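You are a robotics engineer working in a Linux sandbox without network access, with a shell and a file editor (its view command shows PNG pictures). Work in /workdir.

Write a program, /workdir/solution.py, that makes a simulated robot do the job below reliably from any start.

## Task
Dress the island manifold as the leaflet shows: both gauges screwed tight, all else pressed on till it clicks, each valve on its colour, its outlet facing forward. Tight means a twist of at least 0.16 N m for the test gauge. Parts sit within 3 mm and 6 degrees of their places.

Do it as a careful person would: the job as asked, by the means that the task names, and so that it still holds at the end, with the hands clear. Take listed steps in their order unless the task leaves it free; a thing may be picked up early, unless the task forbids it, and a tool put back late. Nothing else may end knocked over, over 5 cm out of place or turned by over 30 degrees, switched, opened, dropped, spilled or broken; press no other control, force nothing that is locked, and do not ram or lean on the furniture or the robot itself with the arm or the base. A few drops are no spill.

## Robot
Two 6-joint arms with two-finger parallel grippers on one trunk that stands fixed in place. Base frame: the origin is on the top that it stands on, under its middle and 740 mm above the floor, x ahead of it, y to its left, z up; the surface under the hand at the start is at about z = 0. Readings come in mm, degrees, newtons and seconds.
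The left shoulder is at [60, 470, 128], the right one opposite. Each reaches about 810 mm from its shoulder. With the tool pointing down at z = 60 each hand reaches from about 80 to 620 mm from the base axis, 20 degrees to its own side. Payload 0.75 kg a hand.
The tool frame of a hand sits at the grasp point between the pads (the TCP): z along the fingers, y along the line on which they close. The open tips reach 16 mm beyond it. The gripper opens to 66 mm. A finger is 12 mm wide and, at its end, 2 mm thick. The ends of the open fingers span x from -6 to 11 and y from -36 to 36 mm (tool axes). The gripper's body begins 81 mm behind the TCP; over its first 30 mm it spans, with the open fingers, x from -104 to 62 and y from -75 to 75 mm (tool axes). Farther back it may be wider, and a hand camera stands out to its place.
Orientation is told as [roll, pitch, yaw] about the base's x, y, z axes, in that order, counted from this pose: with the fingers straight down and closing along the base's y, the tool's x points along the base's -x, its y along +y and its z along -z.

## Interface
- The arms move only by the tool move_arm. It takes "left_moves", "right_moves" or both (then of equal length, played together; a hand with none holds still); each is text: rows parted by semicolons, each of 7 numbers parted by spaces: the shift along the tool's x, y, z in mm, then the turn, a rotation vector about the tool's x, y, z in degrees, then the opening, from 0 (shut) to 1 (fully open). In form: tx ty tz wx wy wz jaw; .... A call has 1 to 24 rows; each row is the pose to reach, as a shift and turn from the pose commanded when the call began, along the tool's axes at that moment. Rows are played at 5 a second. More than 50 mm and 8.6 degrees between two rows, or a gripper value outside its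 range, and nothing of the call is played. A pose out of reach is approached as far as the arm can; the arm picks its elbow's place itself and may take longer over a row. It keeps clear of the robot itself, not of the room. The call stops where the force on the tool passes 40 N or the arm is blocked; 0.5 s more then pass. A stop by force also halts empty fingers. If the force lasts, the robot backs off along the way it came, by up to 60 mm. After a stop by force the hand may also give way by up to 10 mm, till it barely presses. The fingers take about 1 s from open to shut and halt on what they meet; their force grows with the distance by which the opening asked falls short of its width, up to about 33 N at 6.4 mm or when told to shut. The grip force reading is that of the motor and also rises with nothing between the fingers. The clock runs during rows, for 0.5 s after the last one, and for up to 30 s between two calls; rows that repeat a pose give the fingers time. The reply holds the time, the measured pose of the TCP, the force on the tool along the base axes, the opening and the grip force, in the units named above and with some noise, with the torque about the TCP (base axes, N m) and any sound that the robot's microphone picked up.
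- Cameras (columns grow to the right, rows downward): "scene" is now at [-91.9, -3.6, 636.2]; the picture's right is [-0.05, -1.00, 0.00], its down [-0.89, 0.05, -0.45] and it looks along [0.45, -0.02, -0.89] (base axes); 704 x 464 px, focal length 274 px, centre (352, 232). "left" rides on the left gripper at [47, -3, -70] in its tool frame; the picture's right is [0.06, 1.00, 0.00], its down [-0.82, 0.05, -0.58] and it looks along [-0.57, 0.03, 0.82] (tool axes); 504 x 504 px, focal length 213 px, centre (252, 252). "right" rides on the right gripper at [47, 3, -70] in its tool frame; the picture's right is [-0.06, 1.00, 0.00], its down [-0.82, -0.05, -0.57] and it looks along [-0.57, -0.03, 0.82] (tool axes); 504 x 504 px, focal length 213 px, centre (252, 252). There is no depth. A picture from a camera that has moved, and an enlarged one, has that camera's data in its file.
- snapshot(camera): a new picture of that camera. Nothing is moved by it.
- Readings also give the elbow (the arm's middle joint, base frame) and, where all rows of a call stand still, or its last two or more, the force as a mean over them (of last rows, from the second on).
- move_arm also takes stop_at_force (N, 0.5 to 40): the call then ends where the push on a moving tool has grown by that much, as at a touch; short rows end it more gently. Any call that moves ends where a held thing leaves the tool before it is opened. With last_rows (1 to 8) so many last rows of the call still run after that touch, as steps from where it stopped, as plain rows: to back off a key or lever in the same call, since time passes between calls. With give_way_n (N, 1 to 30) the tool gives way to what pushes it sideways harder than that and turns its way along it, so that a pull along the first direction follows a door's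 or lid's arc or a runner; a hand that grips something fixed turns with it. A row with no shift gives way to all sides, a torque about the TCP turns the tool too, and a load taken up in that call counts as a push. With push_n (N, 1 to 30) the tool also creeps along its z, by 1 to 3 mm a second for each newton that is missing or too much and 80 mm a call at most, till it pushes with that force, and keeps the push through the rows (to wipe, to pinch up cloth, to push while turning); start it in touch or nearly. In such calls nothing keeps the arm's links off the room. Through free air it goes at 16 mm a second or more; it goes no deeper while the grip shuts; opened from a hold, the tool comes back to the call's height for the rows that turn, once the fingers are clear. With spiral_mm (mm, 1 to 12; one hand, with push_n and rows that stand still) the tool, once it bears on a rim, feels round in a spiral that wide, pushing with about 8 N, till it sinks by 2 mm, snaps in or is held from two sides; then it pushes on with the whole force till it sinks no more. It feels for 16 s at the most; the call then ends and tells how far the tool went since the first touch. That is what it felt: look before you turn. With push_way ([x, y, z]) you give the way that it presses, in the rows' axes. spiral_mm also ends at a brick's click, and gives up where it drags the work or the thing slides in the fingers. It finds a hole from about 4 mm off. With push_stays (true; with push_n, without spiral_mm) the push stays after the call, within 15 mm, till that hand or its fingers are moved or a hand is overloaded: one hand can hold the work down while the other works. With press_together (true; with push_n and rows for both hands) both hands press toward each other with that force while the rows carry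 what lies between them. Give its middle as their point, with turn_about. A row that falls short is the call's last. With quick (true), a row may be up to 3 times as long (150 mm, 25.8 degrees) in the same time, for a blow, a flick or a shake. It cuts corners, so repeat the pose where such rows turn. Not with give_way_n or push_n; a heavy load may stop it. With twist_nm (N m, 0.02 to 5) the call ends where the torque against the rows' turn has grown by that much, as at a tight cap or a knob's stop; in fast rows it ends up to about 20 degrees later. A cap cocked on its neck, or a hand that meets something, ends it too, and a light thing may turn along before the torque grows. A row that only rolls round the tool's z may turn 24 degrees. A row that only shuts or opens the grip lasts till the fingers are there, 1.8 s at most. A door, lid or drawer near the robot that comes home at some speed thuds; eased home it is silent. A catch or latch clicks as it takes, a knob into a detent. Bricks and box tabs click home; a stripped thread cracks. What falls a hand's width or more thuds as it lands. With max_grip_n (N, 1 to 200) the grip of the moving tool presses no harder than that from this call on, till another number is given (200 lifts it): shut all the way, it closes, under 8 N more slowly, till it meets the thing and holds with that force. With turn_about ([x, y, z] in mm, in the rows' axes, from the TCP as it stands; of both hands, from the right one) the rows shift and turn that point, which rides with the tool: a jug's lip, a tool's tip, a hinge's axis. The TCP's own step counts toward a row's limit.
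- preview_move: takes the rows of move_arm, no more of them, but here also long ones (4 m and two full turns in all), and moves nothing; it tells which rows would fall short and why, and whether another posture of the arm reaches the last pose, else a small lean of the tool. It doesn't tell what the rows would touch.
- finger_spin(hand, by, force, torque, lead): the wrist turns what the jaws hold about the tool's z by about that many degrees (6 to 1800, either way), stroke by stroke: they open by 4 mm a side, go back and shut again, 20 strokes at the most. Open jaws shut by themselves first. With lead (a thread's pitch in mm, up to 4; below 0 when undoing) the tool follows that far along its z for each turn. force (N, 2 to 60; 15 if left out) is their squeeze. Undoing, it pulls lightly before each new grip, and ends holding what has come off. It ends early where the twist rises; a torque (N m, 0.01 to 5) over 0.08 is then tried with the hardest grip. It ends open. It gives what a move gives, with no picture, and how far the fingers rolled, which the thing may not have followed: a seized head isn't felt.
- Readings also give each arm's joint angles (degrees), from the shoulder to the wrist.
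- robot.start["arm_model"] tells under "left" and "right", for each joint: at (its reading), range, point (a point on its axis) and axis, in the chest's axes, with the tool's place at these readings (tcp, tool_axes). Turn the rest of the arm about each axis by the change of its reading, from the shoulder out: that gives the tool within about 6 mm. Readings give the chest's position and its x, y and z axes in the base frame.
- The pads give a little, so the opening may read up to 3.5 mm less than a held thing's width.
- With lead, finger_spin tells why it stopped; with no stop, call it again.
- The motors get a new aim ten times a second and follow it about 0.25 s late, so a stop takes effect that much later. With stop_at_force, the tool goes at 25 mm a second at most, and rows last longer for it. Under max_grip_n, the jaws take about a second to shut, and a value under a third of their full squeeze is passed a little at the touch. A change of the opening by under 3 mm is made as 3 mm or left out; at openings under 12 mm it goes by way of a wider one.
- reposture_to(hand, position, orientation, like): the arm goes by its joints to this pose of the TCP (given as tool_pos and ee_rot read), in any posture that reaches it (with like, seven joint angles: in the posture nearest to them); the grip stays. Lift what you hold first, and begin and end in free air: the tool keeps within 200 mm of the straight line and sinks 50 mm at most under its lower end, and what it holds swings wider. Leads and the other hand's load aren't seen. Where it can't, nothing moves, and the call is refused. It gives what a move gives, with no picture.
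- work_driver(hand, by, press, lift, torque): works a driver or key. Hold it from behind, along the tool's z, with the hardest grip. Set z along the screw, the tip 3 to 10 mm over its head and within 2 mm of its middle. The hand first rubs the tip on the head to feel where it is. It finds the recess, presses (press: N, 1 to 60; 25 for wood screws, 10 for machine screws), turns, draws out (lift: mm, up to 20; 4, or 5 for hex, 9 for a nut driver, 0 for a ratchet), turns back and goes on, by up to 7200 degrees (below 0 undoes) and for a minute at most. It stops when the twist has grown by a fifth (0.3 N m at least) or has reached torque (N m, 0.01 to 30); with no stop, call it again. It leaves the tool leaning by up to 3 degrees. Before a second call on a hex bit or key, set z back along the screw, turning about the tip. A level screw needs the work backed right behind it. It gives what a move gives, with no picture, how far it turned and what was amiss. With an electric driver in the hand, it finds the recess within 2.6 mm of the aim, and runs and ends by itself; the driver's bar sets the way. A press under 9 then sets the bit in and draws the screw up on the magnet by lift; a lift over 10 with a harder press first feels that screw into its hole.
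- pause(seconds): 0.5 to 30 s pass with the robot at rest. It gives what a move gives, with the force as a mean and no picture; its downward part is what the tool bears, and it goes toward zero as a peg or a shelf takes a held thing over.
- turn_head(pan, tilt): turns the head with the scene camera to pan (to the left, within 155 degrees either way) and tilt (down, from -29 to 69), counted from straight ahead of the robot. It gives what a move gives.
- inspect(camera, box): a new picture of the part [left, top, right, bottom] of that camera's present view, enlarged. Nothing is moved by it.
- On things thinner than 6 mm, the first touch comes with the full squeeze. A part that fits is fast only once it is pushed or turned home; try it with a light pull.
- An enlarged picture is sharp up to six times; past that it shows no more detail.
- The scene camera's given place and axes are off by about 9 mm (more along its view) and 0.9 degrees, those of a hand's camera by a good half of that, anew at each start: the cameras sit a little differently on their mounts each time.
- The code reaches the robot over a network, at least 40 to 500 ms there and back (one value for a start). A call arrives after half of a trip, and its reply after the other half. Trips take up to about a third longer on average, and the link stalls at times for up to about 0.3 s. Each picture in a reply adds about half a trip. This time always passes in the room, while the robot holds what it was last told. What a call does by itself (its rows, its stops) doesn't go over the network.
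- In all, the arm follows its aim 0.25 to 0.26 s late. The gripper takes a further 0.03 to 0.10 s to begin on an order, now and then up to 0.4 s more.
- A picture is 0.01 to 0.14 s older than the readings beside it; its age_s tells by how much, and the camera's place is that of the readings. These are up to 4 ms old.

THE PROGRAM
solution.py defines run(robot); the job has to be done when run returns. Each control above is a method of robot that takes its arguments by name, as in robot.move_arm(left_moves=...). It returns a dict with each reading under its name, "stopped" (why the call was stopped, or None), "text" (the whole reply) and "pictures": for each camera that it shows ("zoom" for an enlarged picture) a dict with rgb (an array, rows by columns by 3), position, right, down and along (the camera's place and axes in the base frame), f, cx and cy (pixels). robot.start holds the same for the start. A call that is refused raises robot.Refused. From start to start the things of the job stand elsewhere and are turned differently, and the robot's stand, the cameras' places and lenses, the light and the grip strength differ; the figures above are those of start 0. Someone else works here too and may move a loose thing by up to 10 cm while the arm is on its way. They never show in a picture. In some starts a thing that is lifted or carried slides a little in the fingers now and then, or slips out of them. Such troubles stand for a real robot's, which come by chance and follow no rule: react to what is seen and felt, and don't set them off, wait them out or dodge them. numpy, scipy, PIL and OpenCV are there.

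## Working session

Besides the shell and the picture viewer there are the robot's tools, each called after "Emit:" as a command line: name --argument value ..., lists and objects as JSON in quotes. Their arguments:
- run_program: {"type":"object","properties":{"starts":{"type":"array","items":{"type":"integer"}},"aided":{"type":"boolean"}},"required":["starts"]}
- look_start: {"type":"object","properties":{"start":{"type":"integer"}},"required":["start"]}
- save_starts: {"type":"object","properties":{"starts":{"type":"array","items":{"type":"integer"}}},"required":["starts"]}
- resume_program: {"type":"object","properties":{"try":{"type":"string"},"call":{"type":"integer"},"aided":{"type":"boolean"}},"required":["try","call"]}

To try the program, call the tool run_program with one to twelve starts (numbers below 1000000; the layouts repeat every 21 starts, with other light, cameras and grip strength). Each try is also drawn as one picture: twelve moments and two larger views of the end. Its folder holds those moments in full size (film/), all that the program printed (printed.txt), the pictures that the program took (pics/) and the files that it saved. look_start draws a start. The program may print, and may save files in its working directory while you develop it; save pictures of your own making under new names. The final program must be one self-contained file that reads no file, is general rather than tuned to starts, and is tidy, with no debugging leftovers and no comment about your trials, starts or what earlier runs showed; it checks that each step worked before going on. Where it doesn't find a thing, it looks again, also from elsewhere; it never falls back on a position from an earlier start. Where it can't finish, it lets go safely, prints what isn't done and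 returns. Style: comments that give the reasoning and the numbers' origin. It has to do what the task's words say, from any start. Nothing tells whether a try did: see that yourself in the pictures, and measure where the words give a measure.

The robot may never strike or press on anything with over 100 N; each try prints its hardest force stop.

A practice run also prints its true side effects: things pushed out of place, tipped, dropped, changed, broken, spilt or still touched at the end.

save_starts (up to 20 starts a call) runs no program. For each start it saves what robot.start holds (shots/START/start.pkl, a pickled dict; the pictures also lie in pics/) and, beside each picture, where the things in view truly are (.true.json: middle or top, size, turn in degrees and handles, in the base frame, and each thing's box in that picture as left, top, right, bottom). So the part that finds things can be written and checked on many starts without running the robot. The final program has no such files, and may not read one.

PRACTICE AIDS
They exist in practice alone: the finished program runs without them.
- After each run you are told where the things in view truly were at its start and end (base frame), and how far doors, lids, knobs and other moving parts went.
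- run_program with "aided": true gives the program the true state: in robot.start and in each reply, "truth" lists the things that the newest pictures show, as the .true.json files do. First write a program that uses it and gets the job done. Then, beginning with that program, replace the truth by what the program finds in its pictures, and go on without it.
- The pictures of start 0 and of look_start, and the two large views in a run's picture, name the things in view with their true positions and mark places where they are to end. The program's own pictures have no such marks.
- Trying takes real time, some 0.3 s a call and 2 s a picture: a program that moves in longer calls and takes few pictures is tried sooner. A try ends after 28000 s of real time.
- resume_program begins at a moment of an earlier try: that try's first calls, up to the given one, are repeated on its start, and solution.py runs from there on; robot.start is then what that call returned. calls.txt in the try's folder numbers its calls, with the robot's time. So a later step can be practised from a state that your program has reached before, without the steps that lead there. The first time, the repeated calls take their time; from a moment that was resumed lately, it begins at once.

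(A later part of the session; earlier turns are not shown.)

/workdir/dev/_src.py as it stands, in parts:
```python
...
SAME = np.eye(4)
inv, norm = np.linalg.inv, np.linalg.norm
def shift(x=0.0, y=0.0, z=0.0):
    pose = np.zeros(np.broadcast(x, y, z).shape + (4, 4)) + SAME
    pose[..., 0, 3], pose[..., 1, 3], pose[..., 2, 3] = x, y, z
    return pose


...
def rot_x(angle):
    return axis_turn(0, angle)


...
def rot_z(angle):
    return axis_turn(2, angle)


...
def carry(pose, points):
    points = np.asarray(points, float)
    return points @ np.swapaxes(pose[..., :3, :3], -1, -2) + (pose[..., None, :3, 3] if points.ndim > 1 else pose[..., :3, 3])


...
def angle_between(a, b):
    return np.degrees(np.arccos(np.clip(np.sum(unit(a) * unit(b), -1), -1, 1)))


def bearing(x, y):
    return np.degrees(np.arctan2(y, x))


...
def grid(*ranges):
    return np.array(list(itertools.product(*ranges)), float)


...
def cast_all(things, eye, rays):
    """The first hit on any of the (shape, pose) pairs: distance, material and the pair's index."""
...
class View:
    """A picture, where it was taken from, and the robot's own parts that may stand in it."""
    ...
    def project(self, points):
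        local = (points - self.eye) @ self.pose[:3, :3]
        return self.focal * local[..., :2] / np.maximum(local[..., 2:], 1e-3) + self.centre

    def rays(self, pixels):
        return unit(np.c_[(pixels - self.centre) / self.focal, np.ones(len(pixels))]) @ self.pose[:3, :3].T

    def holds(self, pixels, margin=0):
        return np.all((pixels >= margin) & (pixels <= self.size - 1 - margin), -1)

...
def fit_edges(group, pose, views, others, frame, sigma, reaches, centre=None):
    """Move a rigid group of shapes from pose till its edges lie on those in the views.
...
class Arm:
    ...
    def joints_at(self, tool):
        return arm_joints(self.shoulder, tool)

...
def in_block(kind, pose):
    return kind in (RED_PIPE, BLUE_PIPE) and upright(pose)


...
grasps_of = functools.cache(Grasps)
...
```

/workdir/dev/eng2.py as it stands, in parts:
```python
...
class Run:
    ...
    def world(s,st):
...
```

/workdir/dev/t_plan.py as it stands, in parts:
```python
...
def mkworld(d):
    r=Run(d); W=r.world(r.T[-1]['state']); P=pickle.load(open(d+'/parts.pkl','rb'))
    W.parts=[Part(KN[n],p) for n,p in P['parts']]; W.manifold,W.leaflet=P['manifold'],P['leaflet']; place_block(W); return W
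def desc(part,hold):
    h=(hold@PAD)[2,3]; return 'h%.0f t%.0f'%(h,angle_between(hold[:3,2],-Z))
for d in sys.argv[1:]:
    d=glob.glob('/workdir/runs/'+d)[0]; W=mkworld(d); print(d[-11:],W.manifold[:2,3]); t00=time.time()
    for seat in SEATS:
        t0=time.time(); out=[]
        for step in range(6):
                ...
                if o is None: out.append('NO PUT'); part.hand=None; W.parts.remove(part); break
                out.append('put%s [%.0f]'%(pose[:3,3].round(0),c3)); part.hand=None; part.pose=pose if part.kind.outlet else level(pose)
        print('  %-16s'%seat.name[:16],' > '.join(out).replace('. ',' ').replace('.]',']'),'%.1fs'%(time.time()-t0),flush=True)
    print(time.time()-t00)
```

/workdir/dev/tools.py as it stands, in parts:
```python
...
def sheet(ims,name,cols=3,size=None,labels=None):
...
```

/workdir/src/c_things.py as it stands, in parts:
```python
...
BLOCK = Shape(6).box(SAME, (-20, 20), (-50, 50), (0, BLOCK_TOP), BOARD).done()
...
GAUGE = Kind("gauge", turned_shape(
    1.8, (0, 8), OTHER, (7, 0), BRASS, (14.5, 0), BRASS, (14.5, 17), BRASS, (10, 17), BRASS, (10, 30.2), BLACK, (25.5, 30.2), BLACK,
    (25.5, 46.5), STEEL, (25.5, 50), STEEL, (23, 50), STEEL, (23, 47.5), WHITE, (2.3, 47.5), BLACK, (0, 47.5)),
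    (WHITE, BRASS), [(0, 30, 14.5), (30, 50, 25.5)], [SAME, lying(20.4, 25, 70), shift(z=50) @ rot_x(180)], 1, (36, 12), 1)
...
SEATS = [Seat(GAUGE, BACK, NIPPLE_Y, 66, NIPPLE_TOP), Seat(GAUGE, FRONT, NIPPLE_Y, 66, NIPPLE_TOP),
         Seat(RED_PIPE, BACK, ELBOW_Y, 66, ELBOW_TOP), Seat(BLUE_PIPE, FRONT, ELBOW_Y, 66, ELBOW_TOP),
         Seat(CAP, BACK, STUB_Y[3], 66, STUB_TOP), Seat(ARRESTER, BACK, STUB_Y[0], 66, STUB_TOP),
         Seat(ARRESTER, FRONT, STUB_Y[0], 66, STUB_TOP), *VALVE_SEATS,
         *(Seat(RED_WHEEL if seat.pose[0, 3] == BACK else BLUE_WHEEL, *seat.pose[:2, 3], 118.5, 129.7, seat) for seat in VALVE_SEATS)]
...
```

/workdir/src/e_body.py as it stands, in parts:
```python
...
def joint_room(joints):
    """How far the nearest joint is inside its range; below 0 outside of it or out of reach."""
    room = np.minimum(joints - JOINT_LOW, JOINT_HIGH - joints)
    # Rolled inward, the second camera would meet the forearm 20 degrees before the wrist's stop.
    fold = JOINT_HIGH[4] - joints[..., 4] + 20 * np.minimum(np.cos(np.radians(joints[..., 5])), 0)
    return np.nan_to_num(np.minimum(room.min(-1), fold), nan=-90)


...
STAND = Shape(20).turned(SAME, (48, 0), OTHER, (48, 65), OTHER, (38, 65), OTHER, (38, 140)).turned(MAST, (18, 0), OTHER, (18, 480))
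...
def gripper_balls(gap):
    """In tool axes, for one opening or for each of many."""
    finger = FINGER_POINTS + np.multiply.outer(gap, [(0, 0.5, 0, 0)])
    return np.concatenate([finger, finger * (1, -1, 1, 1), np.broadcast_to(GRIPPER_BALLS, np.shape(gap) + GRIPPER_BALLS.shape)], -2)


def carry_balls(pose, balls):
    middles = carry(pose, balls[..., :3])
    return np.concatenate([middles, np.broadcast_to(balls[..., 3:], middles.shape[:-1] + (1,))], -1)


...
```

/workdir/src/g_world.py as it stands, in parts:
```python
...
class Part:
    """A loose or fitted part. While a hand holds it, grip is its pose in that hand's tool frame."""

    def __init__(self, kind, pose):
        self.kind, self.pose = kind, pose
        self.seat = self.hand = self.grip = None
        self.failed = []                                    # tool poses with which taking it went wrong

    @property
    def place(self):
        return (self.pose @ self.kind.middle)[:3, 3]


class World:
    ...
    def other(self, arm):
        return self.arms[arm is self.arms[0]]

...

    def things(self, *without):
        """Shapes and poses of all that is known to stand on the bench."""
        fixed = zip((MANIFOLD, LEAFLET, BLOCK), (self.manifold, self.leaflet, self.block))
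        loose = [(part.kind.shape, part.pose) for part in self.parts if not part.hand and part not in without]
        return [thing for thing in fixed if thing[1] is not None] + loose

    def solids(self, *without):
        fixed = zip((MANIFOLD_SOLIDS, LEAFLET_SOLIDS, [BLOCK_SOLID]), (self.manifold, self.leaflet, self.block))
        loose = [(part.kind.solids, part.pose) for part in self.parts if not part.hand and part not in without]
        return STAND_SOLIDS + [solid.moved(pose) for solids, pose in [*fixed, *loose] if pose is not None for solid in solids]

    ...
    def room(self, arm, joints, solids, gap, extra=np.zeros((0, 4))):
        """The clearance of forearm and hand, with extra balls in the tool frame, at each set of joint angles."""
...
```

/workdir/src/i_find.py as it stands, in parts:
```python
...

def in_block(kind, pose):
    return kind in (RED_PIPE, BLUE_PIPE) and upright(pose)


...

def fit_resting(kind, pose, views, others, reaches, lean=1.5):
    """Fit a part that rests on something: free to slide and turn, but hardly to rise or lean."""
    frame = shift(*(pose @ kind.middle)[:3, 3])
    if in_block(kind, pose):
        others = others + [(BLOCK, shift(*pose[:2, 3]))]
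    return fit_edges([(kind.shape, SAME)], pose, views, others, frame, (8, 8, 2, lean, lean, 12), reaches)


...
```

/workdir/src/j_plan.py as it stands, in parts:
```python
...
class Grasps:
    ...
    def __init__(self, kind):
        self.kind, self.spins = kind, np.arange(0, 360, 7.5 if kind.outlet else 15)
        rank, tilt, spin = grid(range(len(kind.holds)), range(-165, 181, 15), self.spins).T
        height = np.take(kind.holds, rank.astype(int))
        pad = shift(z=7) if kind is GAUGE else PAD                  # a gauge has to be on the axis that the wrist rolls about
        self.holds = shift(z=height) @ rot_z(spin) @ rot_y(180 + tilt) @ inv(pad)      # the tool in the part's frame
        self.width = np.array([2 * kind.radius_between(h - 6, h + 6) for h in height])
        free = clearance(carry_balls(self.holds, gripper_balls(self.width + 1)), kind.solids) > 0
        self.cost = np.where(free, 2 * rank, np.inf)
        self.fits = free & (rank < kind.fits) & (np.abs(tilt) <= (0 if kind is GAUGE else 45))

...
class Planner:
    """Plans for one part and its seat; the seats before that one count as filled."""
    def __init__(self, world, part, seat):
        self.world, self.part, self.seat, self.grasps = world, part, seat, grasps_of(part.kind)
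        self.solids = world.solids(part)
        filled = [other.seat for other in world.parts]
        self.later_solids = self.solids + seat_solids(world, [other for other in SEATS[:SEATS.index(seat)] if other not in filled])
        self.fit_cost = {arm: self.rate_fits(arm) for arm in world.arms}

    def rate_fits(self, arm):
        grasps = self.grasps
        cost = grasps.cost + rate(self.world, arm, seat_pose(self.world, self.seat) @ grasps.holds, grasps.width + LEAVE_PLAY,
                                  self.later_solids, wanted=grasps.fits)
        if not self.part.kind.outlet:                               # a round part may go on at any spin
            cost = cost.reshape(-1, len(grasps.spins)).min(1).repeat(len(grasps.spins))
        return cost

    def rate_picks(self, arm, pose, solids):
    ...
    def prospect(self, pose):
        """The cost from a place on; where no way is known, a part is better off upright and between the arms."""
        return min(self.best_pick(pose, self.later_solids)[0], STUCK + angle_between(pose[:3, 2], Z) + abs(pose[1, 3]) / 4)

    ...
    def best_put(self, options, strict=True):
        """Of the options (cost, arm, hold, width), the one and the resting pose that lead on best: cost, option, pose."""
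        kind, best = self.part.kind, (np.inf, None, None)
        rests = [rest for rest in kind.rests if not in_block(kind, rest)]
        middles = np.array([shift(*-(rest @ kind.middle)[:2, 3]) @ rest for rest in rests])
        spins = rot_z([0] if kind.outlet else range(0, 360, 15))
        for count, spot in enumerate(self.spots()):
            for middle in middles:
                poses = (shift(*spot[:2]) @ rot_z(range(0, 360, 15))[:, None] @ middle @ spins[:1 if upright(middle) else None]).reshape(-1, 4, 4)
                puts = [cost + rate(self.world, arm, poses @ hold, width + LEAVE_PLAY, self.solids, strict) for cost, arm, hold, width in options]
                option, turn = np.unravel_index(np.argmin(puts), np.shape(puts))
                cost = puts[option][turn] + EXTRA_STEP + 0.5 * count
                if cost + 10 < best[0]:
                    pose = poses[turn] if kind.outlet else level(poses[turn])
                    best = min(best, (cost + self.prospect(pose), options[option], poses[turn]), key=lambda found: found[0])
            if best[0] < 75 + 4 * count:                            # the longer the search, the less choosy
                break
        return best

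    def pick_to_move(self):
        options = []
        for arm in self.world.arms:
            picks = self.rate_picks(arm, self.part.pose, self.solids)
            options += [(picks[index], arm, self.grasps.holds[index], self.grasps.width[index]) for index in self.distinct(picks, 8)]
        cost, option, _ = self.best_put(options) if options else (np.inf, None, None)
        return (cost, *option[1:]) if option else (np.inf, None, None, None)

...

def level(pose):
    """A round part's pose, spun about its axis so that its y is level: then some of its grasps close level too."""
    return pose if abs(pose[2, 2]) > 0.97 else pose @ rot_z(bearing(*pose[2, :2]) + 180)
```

```bash
cd /workdir/src; python3 - <<'E'
def sub(f,a,b,n=1):
    s=open(f).read(); assert a in s,(f,a); open(f,'w').write(s.replace(a,b) if n==0 else s.replace(a,b,n))
sub('j_plan.py',"self.fits = free & (rank < kind.fits) & (np.abs(tilt) <= (0 if kind is GAUGE else 45))","self.fits = free & (rank < kind.fits) & (np.abs(tilt) <= (0 if kind is GAUGE else 45)) & (spin % 15 == 0)")
sub('j_plan.py',"rests = [rest for rest in kind.rests if not in_block(kind, rest)]","rests = [rest for rest in kind.rests if not in_block(kind, rest) and rest[2, 2] > self.part.pose[2, 2] - 0.5]")
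sub('j_plan.py','''        self.fit_cost = {arm: self.rate_fits(arm) for arm in world.arms}

''','''
    @functools.cached_property
    def fit_cost(self):
        return {arm: self.rate_fits(arm) for arm in self.world.arms}

''')
sub('j_plan.py','''    def pick_to_move(self):''','''    def ease(self, solids):
        return min(self.rate_picks(arm, self.part.pose, solids).min() for arm in self.world.arms)

    def walled_in(self):
        """Whether the parts that are fitted before it would make the part much harder to take."""
        if norm(np.maximum(np.abs(carry(inv(self.world.manifold), self.part.place)[:2]) - (89, 200), 0)) > 120:
            return False
        lasting = self.world.solids(*self.world.loose)
        return self.ease(lasting + self.later_solids[len(self.solids):]) > self.ease(lasting) + 12

    def blockers(self):
        """Loose parts that keep the fingers from this one, the nearest first."""
        near = [other for other in self.world.loose if other is not self.part and norm(other.place - self.part.place) < 130]
        if self.ease(self.world.solids(self.part, *near)) + 20 >= self.ease(self.solids):
            return []
        return sorted(near, key=lambda other: norm(other.place - self.part.place))

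    def pick_to_move(self):''')
sub('g_world.py','''    def things(self, *without):''','''    @property
    def loose(self):
        return [part for part in self.parts if not part.hand and not part.seat]

    def things(self, *without):''')
E
cd ../dev; export OMP_NUM_THREADS=1 OPENBLAS_NUM_THREADS=1
python3 - <<'E'
s=open('t_plan.py').read()
s=s.replace("""    for seat in SEATS:
""","""    last=lambda p:[s for s in SEATS if s.kind is p.kind][-1]
    for p in W.loose:
        P=Planner(W,p,last(p))
        if P.walled_in():
            c,arm,hold,wd=P.pick_to_move()
            if arm is None: print('  EARLY stuck',p.kind.name,p.place.round(0),[b.kind.name for b in P.blockers()]); continue
            c3,o,pose=P.best_put([(0,arm,hold,wd)],False)
            print('  early',p.kind.name,p.place.round(0),desc(p,hold),'%.0f'%c,'ease %.0f'%P.ease(P.solids),pose[:3,3].round(0)); p.pose=pose if p.kind.outlet else level(pose)
    for seat in SEATS:
""")
s=s.replace("        print('  %-16s'","        if any('NO' in o for o in out) or len(out)>3 or max(float(o.split('[')[-1][:-1]) for o in out)>65 or (len(out)==2 and float(out[0].split('[')[-1][:-1])>40): print('  %-16s'")
open('t_plan.py','w').write(s)
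E
(python3 t_det.py 0.3 019_start2 019_start3 019_start10 020_start0 020_start4; python3 t_plan.py 019_start2 019_start3 019_start10 020_start0 020_start4) > /tmp/a.txt 2>&1 &
(python3 t_det.py 0.3 020_start6 020_start7 020_start8 020_start12 020_start16 020_start19; python3 t_plan.py 020_start6 020_start7 020_start8 020_start12 020_start16 020_start19) > /tmp/b.txt 2>&1; wait; cat /tmp/a.txt /tmp/b.txt
```

```text
  cap             [382. 317.  15.] ev 0.52 area  591 edge 0.28/11 ovl -10 26 red supply pipe
  cap             [383. 272.  16.] ev 0.44 area  378 edge 0.22/18 ovl -9 17 blue supply pipe
019_start2 missing [] 10.9 s [   0.78    0.8  1377.61]
019_start3 missing [] 11.1 s [   0.79    0.82 1345.7 ]
019_start10 missing [] 6.0 s [   0.81    0.84 1349.43]
020_start0 missing [] 8.2 s [   0.79    0.83 1355.06]
  cap             [433. 357.  16.] ev 0.61 area  542 edge 0.54/20 ovl -8 27 red supply pipe
  cap             [415. 274.  16.] ev 0.47 area  452 edge 0.35/34 ovl -8 18 blue supply pipe
020_start4 missing [] 7.9 s [   0.79    0.81 1343.86]
/019_start2 [321.98  10.62]
  back gauge       r pick[ 339 -257] h35 t15 [55] > put[ 90 100   0] [50] > l pick[ 90 100] h36 t0 [7] > fit [4] 14.4s
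  front gauge      r pick[ 445 -451] h37 t15 [57] > put[ 90 100   0] [52] > l pick[ 90 100] h36 t0 [7] > fit [4] 5.2s
  back arrester    r pick[ 220 -395] h38 t45 [42] > fit [15] 2.0s
  front arrester   NO PICK [298 230  11] 0.2s
  front white valv l pick[194  55] h17 t75 [68] > over[150  86 172] h45 t0 [50] > fit [4] 3.0s
49.1636176109314
/019_start3 [322.09   8.54]
  back gauge       r pick[ 350 -481] h37 t15 [52] > put[ 90 -75   0] [48] > l pick[ 90 -75] h36 t0 [10] > fit [4] 5.9s
  front gauge      r pick[ 362 -212] h36 t0 [54] > put[ 90 -75   0] [49] > l pick[ 90 -75] h36 t0 [10] > fit [4] 2.5s
  front arrester   l pick[333 364] h38 t45 [43] > fit [15] 1.7s
  back red valve   l pick[426 239] h17 t90 [74] > over[136  24 184] h45 t15 [48] > fit [6] 0.6s
  back yellow valv l pick[518 229] h13 t60 [97] > put[337 372  14] [87] > l pick[315 350] h13 t105 [48] > over[216  24 184] h45 t0 [44] > fit [5] 6.0s
28.139990091323853
019_start10 [270.67 -39.66]
  back gauge       r pick[ 295 -276] h35 t15 [50] > put[ 90 125   0] [44] > l pick[ 90 125] h36 t0 [7] > fit [4] 5.7s
  front arrester   NO PICK [259 180  11] 0.3s
  back red valve   NO PICK [498 205  15] 0.2s
21.691575288772583
/020_start0 [318.51  12.79]
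  early green valve [332. 247.  13.] h13 t90 95 ease 14 [318. 303.  14.]
  early white valve [448. 148.  12.] h13 t90 90 ease 8 [ 93. 203.  14.]
  back gauge       r pick[ 301 -211] h36 t0 [46] > put[140  25   0] [42] > l pick[140  25] h36 t0 [7] > fit [4] 4.1s
  front gauge      r pick[ 498 -444] h36 t0 [47] > put[140  25   0] [44] > l pick[140  25] h36 t0 [7] > fit [4] 1.7s
17.763003826141357
/020_start4 [321.57  14.04]
  early arrester [450. 134.  11.] h38 t75 81 ease 17 [385. 263.  14.]
  back gauge       r pick[ 311 -239] h34 t30 [60] > put[165 150   0] [52] > l pick[165 150] h36 t0 [7] > fit [4] 7.0s
  front gauge      r pick[ 328 -324] h34 t30 [61] > put[165 150   0] [54] > l pick[165 150] h36 t0 [7] > fit [4] 3.3s
  front green valv NO PICK [283 354  10] 0.1s
  back red handwhe NO PICK [435  -0   9] 0.2s
22.248851776123047
  white valve     [221. 356.  11.] ev 0.65 area 1288 edge 0.77/365 ovl 10 21 white banded valve
  green valve     [553. 258.  13.] ev 0.66 area 1190 edge 0.88/477 ovl 11 18 green banded valve
  blue valve      [450. 110.  12.] ev 0.64 area 1187 edge 0.71/254 ovl 11 19 blue banded valve
020_start6 missing [] 9.3 s [   0.81    0.82 1340.32]
020_start7 missing [] 10.2 s [   0.74    0.83 1296.26]
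  cap             [358. 392.  16.] ev 0.55 area  401 edge 0.00/0 ovl -6 18 red supply pipe
020_start8 missing [] 7.9 s [   0.8     0.81 1311.63]
020_start12 missing [] 8.4 s [   0.79    0.78 1330.59]
020_start16 missing [] 8.0 s [   0.79    0.83 1344.21]
020_start19 missing [] 7.5 s [   0.8     0.85 1344.21]
/020_start6 [328.1    4.51]
  back gauge       r pick[446 -53] h36 t0 [47] > put[140   0   0] [40] > l pick[140   0] h36 t0 [7] > fit [4] 6.8s
  front gauge      r pick[ 476 -292] h36 t0 [48] > put[140   0   0] [45] > l pick[140   0] h36 t0 [7] > fit [4] 3.1s
  back yellow valv l pick[225 119] h45 t15 [62] > put[140 125   0] [50] > r pick[140 125] h13 t15 [16] > fit [8] 7.8s
  front blue valve NO PICK [450 110  12] 0.3s
  front green valv l pick[553 258] h13 t75 [66] > over[244 -46 114] h45 t45 [59] > fit [13] 2.8s
38.37970423698425
/020_start7 [272.45  10.07]
  early arrester [403. 153.  12.] h38 t90 86 ease 8 [315. 446.  14.]
  front gauge      l pick[398 -90] h34 t30 [105] > put[165 300   0] [51] > l pick[165 300] h36 t0 [8] > fit [4] 2.9s
  back red valve   NO PICK [276 236  12] 0.2s
  front white valv NO PICK [562 363  12] 0.2s
24.524810075759888
/020_start8 [321.76  10.43]
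  EARLY stuck red valve [313. 245.  13.] ['blue pipe']
  early white valve [460. 118.  12.] h13 t75 105 ease 22 [121. 133.  14.]
  early red handwheel [444. -30.  10.] h12 t15 70 ease 24 [140. -25.   0.]
  back gauge       r pick[ 358 -328] h36 t0 [52] > put[165  50   0] [49] > l pick[165  50] h36 t0 [7] > fit [4] 9.8s
  front gauge      r pick[ 131 -236] h37 t15 [56] > put[ 90 -75   0] [52] > l pick[ 90 -75] h36 t0 [10] > fit [4] 3.5s
  back red valve   NO PICK [313 245  13] 0.2s
25.768789052963257
020_start12 [321.58  14.65]
  early red handwheel [ 454. -111.    9.] h12 t0 50 ease 6 [ 140. -100.    0.]
  back gauge       r pick[ 400 -215] h36 t0 [46] > put[140  25   0] [42] > l pick[140  25] h36 t0 [7] > fit [4] 4.6s
  front gauge      r pick[ 530 -340] h36 t0 [48] > put[140  25   0] [45] > l pick[140  25] h36 t0 [7] > fit [4] 2.0s
  back yellow valv NO PICK [441 -36  12] 0.2s
  front blue handw NO PICK [ 405 -327    8] 0.2s
18.617226123809814
020_start16 [316.82 -37.94]
  back gauge       r pick[ 409 -290] h36 t0 [52] > put[115 -50   0] [49] > l pick[115 -50] h36 t0 [9] > fit [4] 6.7s
  front gauge      r pick[ 191 -506] h37 t15 [57] > put[115 -50   0] [50] > l pick[115 -50] h36 t0 [9] > fit [4] 2.1s
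  front white valv NO PICK [30 80 13] 0.1s
16.997118949890137
020_start19 [275.28  58.5 ]
  early green valve [399. 208.  13.] h17 t90 93 ease 9 [265. 293.  14.]
  early arrester [ 408. -115.   12.] h63 t75 76 ease 14 [ 367. -260.   14.]
  front gauge      r pick[ 196 -277] h36 t0 [55] > put[  90 -100    0] [51] > l pick[  90 -100] h36 t0 [14] > fit [3] 2.0s
  front blue valve NO PICK [523 350  12] 0.3s
  front white valv NO PICK [157 190  12] 0.2s
16.705914974212646
```

```bash
cd /workdir/src; python3 - <<'E'
def sub(f,a,b,n=1):
    s=open(f).read(); assert a in s,(f,a); open(f,'w').write(s.replace(a,b) if n==0 else s.replace(a,b,n))
sub('i_find.py','''def fit_resting(kind, pose, views, others, reaches, lean=1.5):
    """Fit a part that rests on something: free to slide and turn, but hardly to rise or lean."""
    frame = shift(*(pose @ kind.middle)[:3, 3])
    if in_block(kind, pose):
        others = others + [(BLOCK, shift(*pose[:2, 3]))]
    return fit_edges([(kind.shape, SAME)], pose, views, others, frame, (8, 8, 2, lean, lean, 12), reaches)
''','''def rested(kind, pose):
    """The pose set right onto the bench, if it is nearly so: the bench is known better than a picture tells height and lean."""
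    middle = pose @ kind.middle
    for rest in kind.rests:
        own = middle if kind.outlet or abs(rest[2, 2]) > 0.97 else level(middle)
        miss = own @ inv(rest @ kind.middle)
        if angle_between(miss[:3, 2], Z) < 10 and abs(middle[2, 3] - (rest @ kind.middle)[2, 3]) < 7:
            turned = rot_z(bearing(*miss[:2, 0])) @ rest
            return shift(*(middle - turned @ kind.middle)[:2, 3]) @ turned
    return pose


def fit_resting(kind, pose, views, others, reaches):
    """Fit a part that rests on something: free to slide and turn, but hardly to rise or lean."""
    frame = shift(*(pose @ kind.middle)[:3, 3])
    if in_block(kind, pose):
        others = others + [(BLOCK, shift(*pose[:2, 3]))]
    fit = fit_edges([(kind.shape, SAME)], pose, views, others, frame, (8, 8, 1, 1, 1, 12), reaches)
    fit.pose = rested(kind, fit.pose)
    return fit
''')
sub('i_find.py','''def in_block(''','''def level(pose):
    """A round part's pose, spun about its axis so that its y is level: then some of its grasps close level too."""
    return pose if abs(pose[2, 2]) > 0.97 else pose @ rot_z(bearing(*pose[2, :2]) + 180)


def in_block(''')
s=open('j_plan.py').read(); s=s[:s.index('\n\ndef level(')]; open('j_plan.py','w').write(s)
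sub('j_plan.py','''                    pose = poses[turn] if kind.outlet else level(poses[turn])
                    best = min(best, (cost + self.prospect(pose),''','''                    best = min(best, (cost + self.prospect(rested(kind, poses[turn])),''')
E
cd ../dev; export OMP_NUM_THREADS=1 OPENBLAS_NUM_THREADS=1
sed -i 's/Part(KN\[n\],p) for/Part(KN[n],rested(KN[n],p)) for/; s/pose if p.kind.outlet else level(pose)/rested(p.kind,pose)/; s/pose if part.kind.outlet else level(pose)/rested(part.kind,pose)/' t_plan.py
sed -i "s/if any('NO' in o for o in out) or len(out)>3 or/if any('NO' in o for o in out) or len(out)>3+(seat.kind is GAUGE) or/" t_plan.py
(python3 t_plan.py 019_start2 019_start3 019_start10 020_start0 020_start4) > /tmp/a.txt 2>&1 &
(python3 t_plan.py 020_start6 020_start7 020_start8 020_start12 020_start16 020_start19) > /tmp/b.txt 2>&1; wait; cat /tmp/a.txt /tmp/b.txt
```

```text
/019_start2 [321.98  10.62]
  back arrester    r pick[ 220 -395] h38 t45 [44] > fit [15] 4.5s
  front arrester   NO PICK [298 230  12] 0.2s
  front white valv l pick[194  55] h17 t75 [68] > over[150  86 172] h45 t0 [50] > fit [4] 2.5s
43.4250762462616
/019_start3 [322.09   8.54]
  front arrester   l pick[333 364] h38 t45 [45] > fit [15] 0.2s
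  back red valve   l pick[426 239] h17 t90 [74] > over[136  24 184] h45 t15 [48] > fit [6] 0.6s
  back yellow valv l pick[518 229] h13 t60 [97] > put[337 372  14] [87] > l pick[315 350] h13 t105 [48] > over[216  24 184] h45 t0 [44] > fit [5] 5.7s
25.5286808013916
019_start10 [270.67 -39.66]
  front arrester   NO PICK [259 180  12] 0.3s
  back red valve   NO PICK [498 205  12] 0.2s
18.86309003829956
/020_start0 [318.51  12.79]
  early white valve [448. 148.  12.] h13 t90 89 ease 8 [337. 334.  14.]
  front green valv NO PICK [332 247  12] 0.2s
13.377237558364868
/020_start4 [321.57  14.04]
  early arrester [450. 134.  12.] h63 t90 93 ease 8 [385. 287.  14.]
  back red handwhe NO PICK [435  -0  10] 0.4s
28.46628475189209
/020_start6 [328.1    4.51]
  back yellow valv l pick[225 119] h45 t15 [65] > put[140 125   0] [52] > r pick[140 125] h13 t15 [18] > fit [9] 6.7s
  front blue valve NO PICK [450 110  12] 0.3s
  front green valv l pick[553 258] h13 t75 [66] > over[244 -46 114] h45 t45 [59] > fit [13] 1.8s
33.20387005805969
/020_start7 [272.45  10.07]
  early arrester [403. 153.  12.] h38 t90 86 ease 8 [315. 446.  14.]
  front gauge      l pick[398 -90] h38 t30 [72] > put[165 300   0] [50] > l pick[165 300] h36 t0 [8] > fit [4] 3.3s
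  back red valve   NO PICK [276 236  12] 0.3s
  front white valv l pick[562 363] h13 t90 [91] > over[216  94 184] h45 t0 [44] > fit [5] 3.1s
26.72940754890442
/020_start8 [321.76  10.43]
  early red handwheel [444. -30.  10.] h12 t15 72 ease 25 [140. -25.   0.]
  back red valve   NO PICK [313 245  12] 0.1s
17.88064432144165
020_start12 [321.58  14.65]
  early red handwheel [ 454. -111.   10.] h12 t0 50 ease 6 [ 140. -100.    0.]
  back yellow valv NO PICK [441 -36  12] 0.2s
16.815349102020264
020_start16 [316.82 -37.94]
  front white valv NO PICK [30 80 12] 0.2s
21.58732581138611
020_start19 [275.28  58.5 ]
  early green valve [399. 208.  12.] h17 t90 93 ease 9 [265. 293.  14.]
  front arrester   r pick[ 408 -115] h38 t45 [57] > fit [15] 0.2s
  front blue valve NO PICK [523 350  12] 0.2s
  front white valv NO PICK [157 190  12] 0.2s
18.45620322227478
```

```bash
cd /workdir/dev; export OMP_NUM_THREADS=1 OPENBLAS_NUM_THREADS=1
sed -i 's/^for d in sys.argv\[1:\]:/for d in sys.argv[1:] if __name__=="__main__" else []:/' t_plan.py
cat > t15.py <<'E'
from t_plan import *
cases=[('019_start2',(298,230)),('019_start10',(259,180)),('019_start10',(498,205)),('020_start0',(332,247)),('020_start4',(435,0)),('020_start6',(450,110)),('020_start7',(276,236)),('020_start8',(313,245)),('020_start12',(441,-36)),('020_start16',(30,80)),('020_start19',(523,350)),('020_start19',(157,190))]
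ims=[]
for d,xy in cases:
    W=mkworld(glob.glob('/workdir/runs/'+d)[0]); p=min(W.parts,key=lambda p:norm(p.place[:2]-xy)); G=grasps_of(p.kind); S=W.solids(p)
    best=(-99,)
    for arm in W.arms:
        T=p.pose@G.holds; ok=np.isfinite(G.cost)&(angle_between(T[:,:3,2],-Z)<50); J=arm.joints_at(T[ok]); idx=np.flatnonzero(ok)
        g=(joint_room(J)>2)&(W.room(arm,J,S[:1],G.width[ok]+14)>1.5)
        if g.any():
            for play in (14,8):
                r=W.room(arm,J[g],S[1:],G.width[idx[g]]+play); i=idx[g][r.argmax()]
                print(d,p.kind.name,arm.name,'play',play,'n',g.sum(),'room %.1f'%r.max(),desc(p,G.holds[i]))
                if r.max()>best[0] and play==14: best=(r.max(),T[i],G.width[i])
        elif arm.side*xy[1]>0: print(d,p.kind.name,arm.name,'unreachable',joint_room(J).max().round(1),(W.room(arm,J,S[:1],G.width[ok]+14)).max())
    eye=shift(*xy,420)@rot_z(-90)@rot_x(180); v=View(dict(rgb=np.zeros((400,400,3),np.uint8),f=500,cx=200,cy=200),eye,np.ones(3))
    px=grid(range(400),range(400))[:,::-1]; dep,mat,_=cast_all(W.things()+[(STAND,SAME)],v.eye,v.rays(px))
    pal=np.array([(200,170,130),(170,120,60),(220,190,40),(200,100,50),(150,150,150),(255,255,255),(0,0,0),(255,0,0),(0,0,255),(0,160,0),(255,255,0),(70,70,70)],np.uint8)
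    im=pal[mat].reshape(400,400,3).copy()
    if len(best)>1:
        for b in carry_balls(best[1],gripper_balls(best[2]+14)):
            if b[3]==0: cv2.circle(im,tuple(v.project(b[:3]).astype(int).tolist()),1,(0,255,255),-1)
    ims.append(im)
sheet(ims,'a',4,labels=[c[0] for c in cases])
E
python3 t15.py
```

```text
019_start2 arrester left play 14 n 37 room -3.3 h63 t60
019_start2 arrester left play 8 n 37 room -2.2 h63 t60
019_start10 arrester left play 14 n 37 room -3.4 h63 t45
019_start10 arrester left play 8 n 37 room -3.1 h63 t45
019_start10 red valve left play 14 n 22 room -17.5 h13 t135
019_start10 red valve left play 8 n 22 room -17.5 h13 t135
020_start0 green valve left play 14 n 25 room -2.3 h13 t135
020_start0 green valve left play 8 n 25 room -2.3 h13 t135
020_start4 red handwheel left play 14 n 49 room -2.6 h12 t15
020_start4 red handwheel left play 8 n 49 room -0.9 h12 t30
020_start4 red handwheel right play 14 n 46 room -3.8 h12 t15
020_start4 red handwheel right play 8 n 46 room -1.3 h12 t30
020_start6 blue valve left play 14 n 25 room -0.7 h17 t75
020_start6 blue valve left play 8 n 25 room 0.3 h17 t75
020_start6 blue valve right play 14 n 5 room -15.3 h13 t120
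020_start6 blue valve right play 8 n 5 room -15.3 h13 t120
020_start7 red valve left play 14 n 25 room 1.4 h13 t90
020_start7 red valve left play 8 n 25 room 4.4 h13 t90
020_start8 red valve left play 14 n 25 room -7.8 h17 t60
020_start8 red valve left play 8 n 25 room -7.8 h17 t60
020_start12 yellow valve right play 14 n 7 room -2.1 h17 t90
020_start12 yellow valve right play 8 n 7 room -1.9 h13 t90
020_start16 white valve left play 14 n 25 room -7.9 h17 t60
020_start16 white valve left play 8 n 25 room -7.9 h17 t60
020_start16 white valve right play 14 n 25 room -7.9 h17 t60
020_start16 white valve right play 8 n 25 room -7.9 h17 t60
020_start19 blue valve left play 14 n 19 room -14.4 h13 t120
020_start19 blue valve left play 8 n 19 room -14.4 h13 t120
020_start19 white valve left play 14 n 25 room -2.8 h17 t75
020_start19 white valve left play 8 n 25 room -0.4 h17 t75
020_start19 white valve right play 14 n 3 room -3.2 h17 t60
020_start19 white valve right play 8 n 3 room -0.5 h17 t60
```

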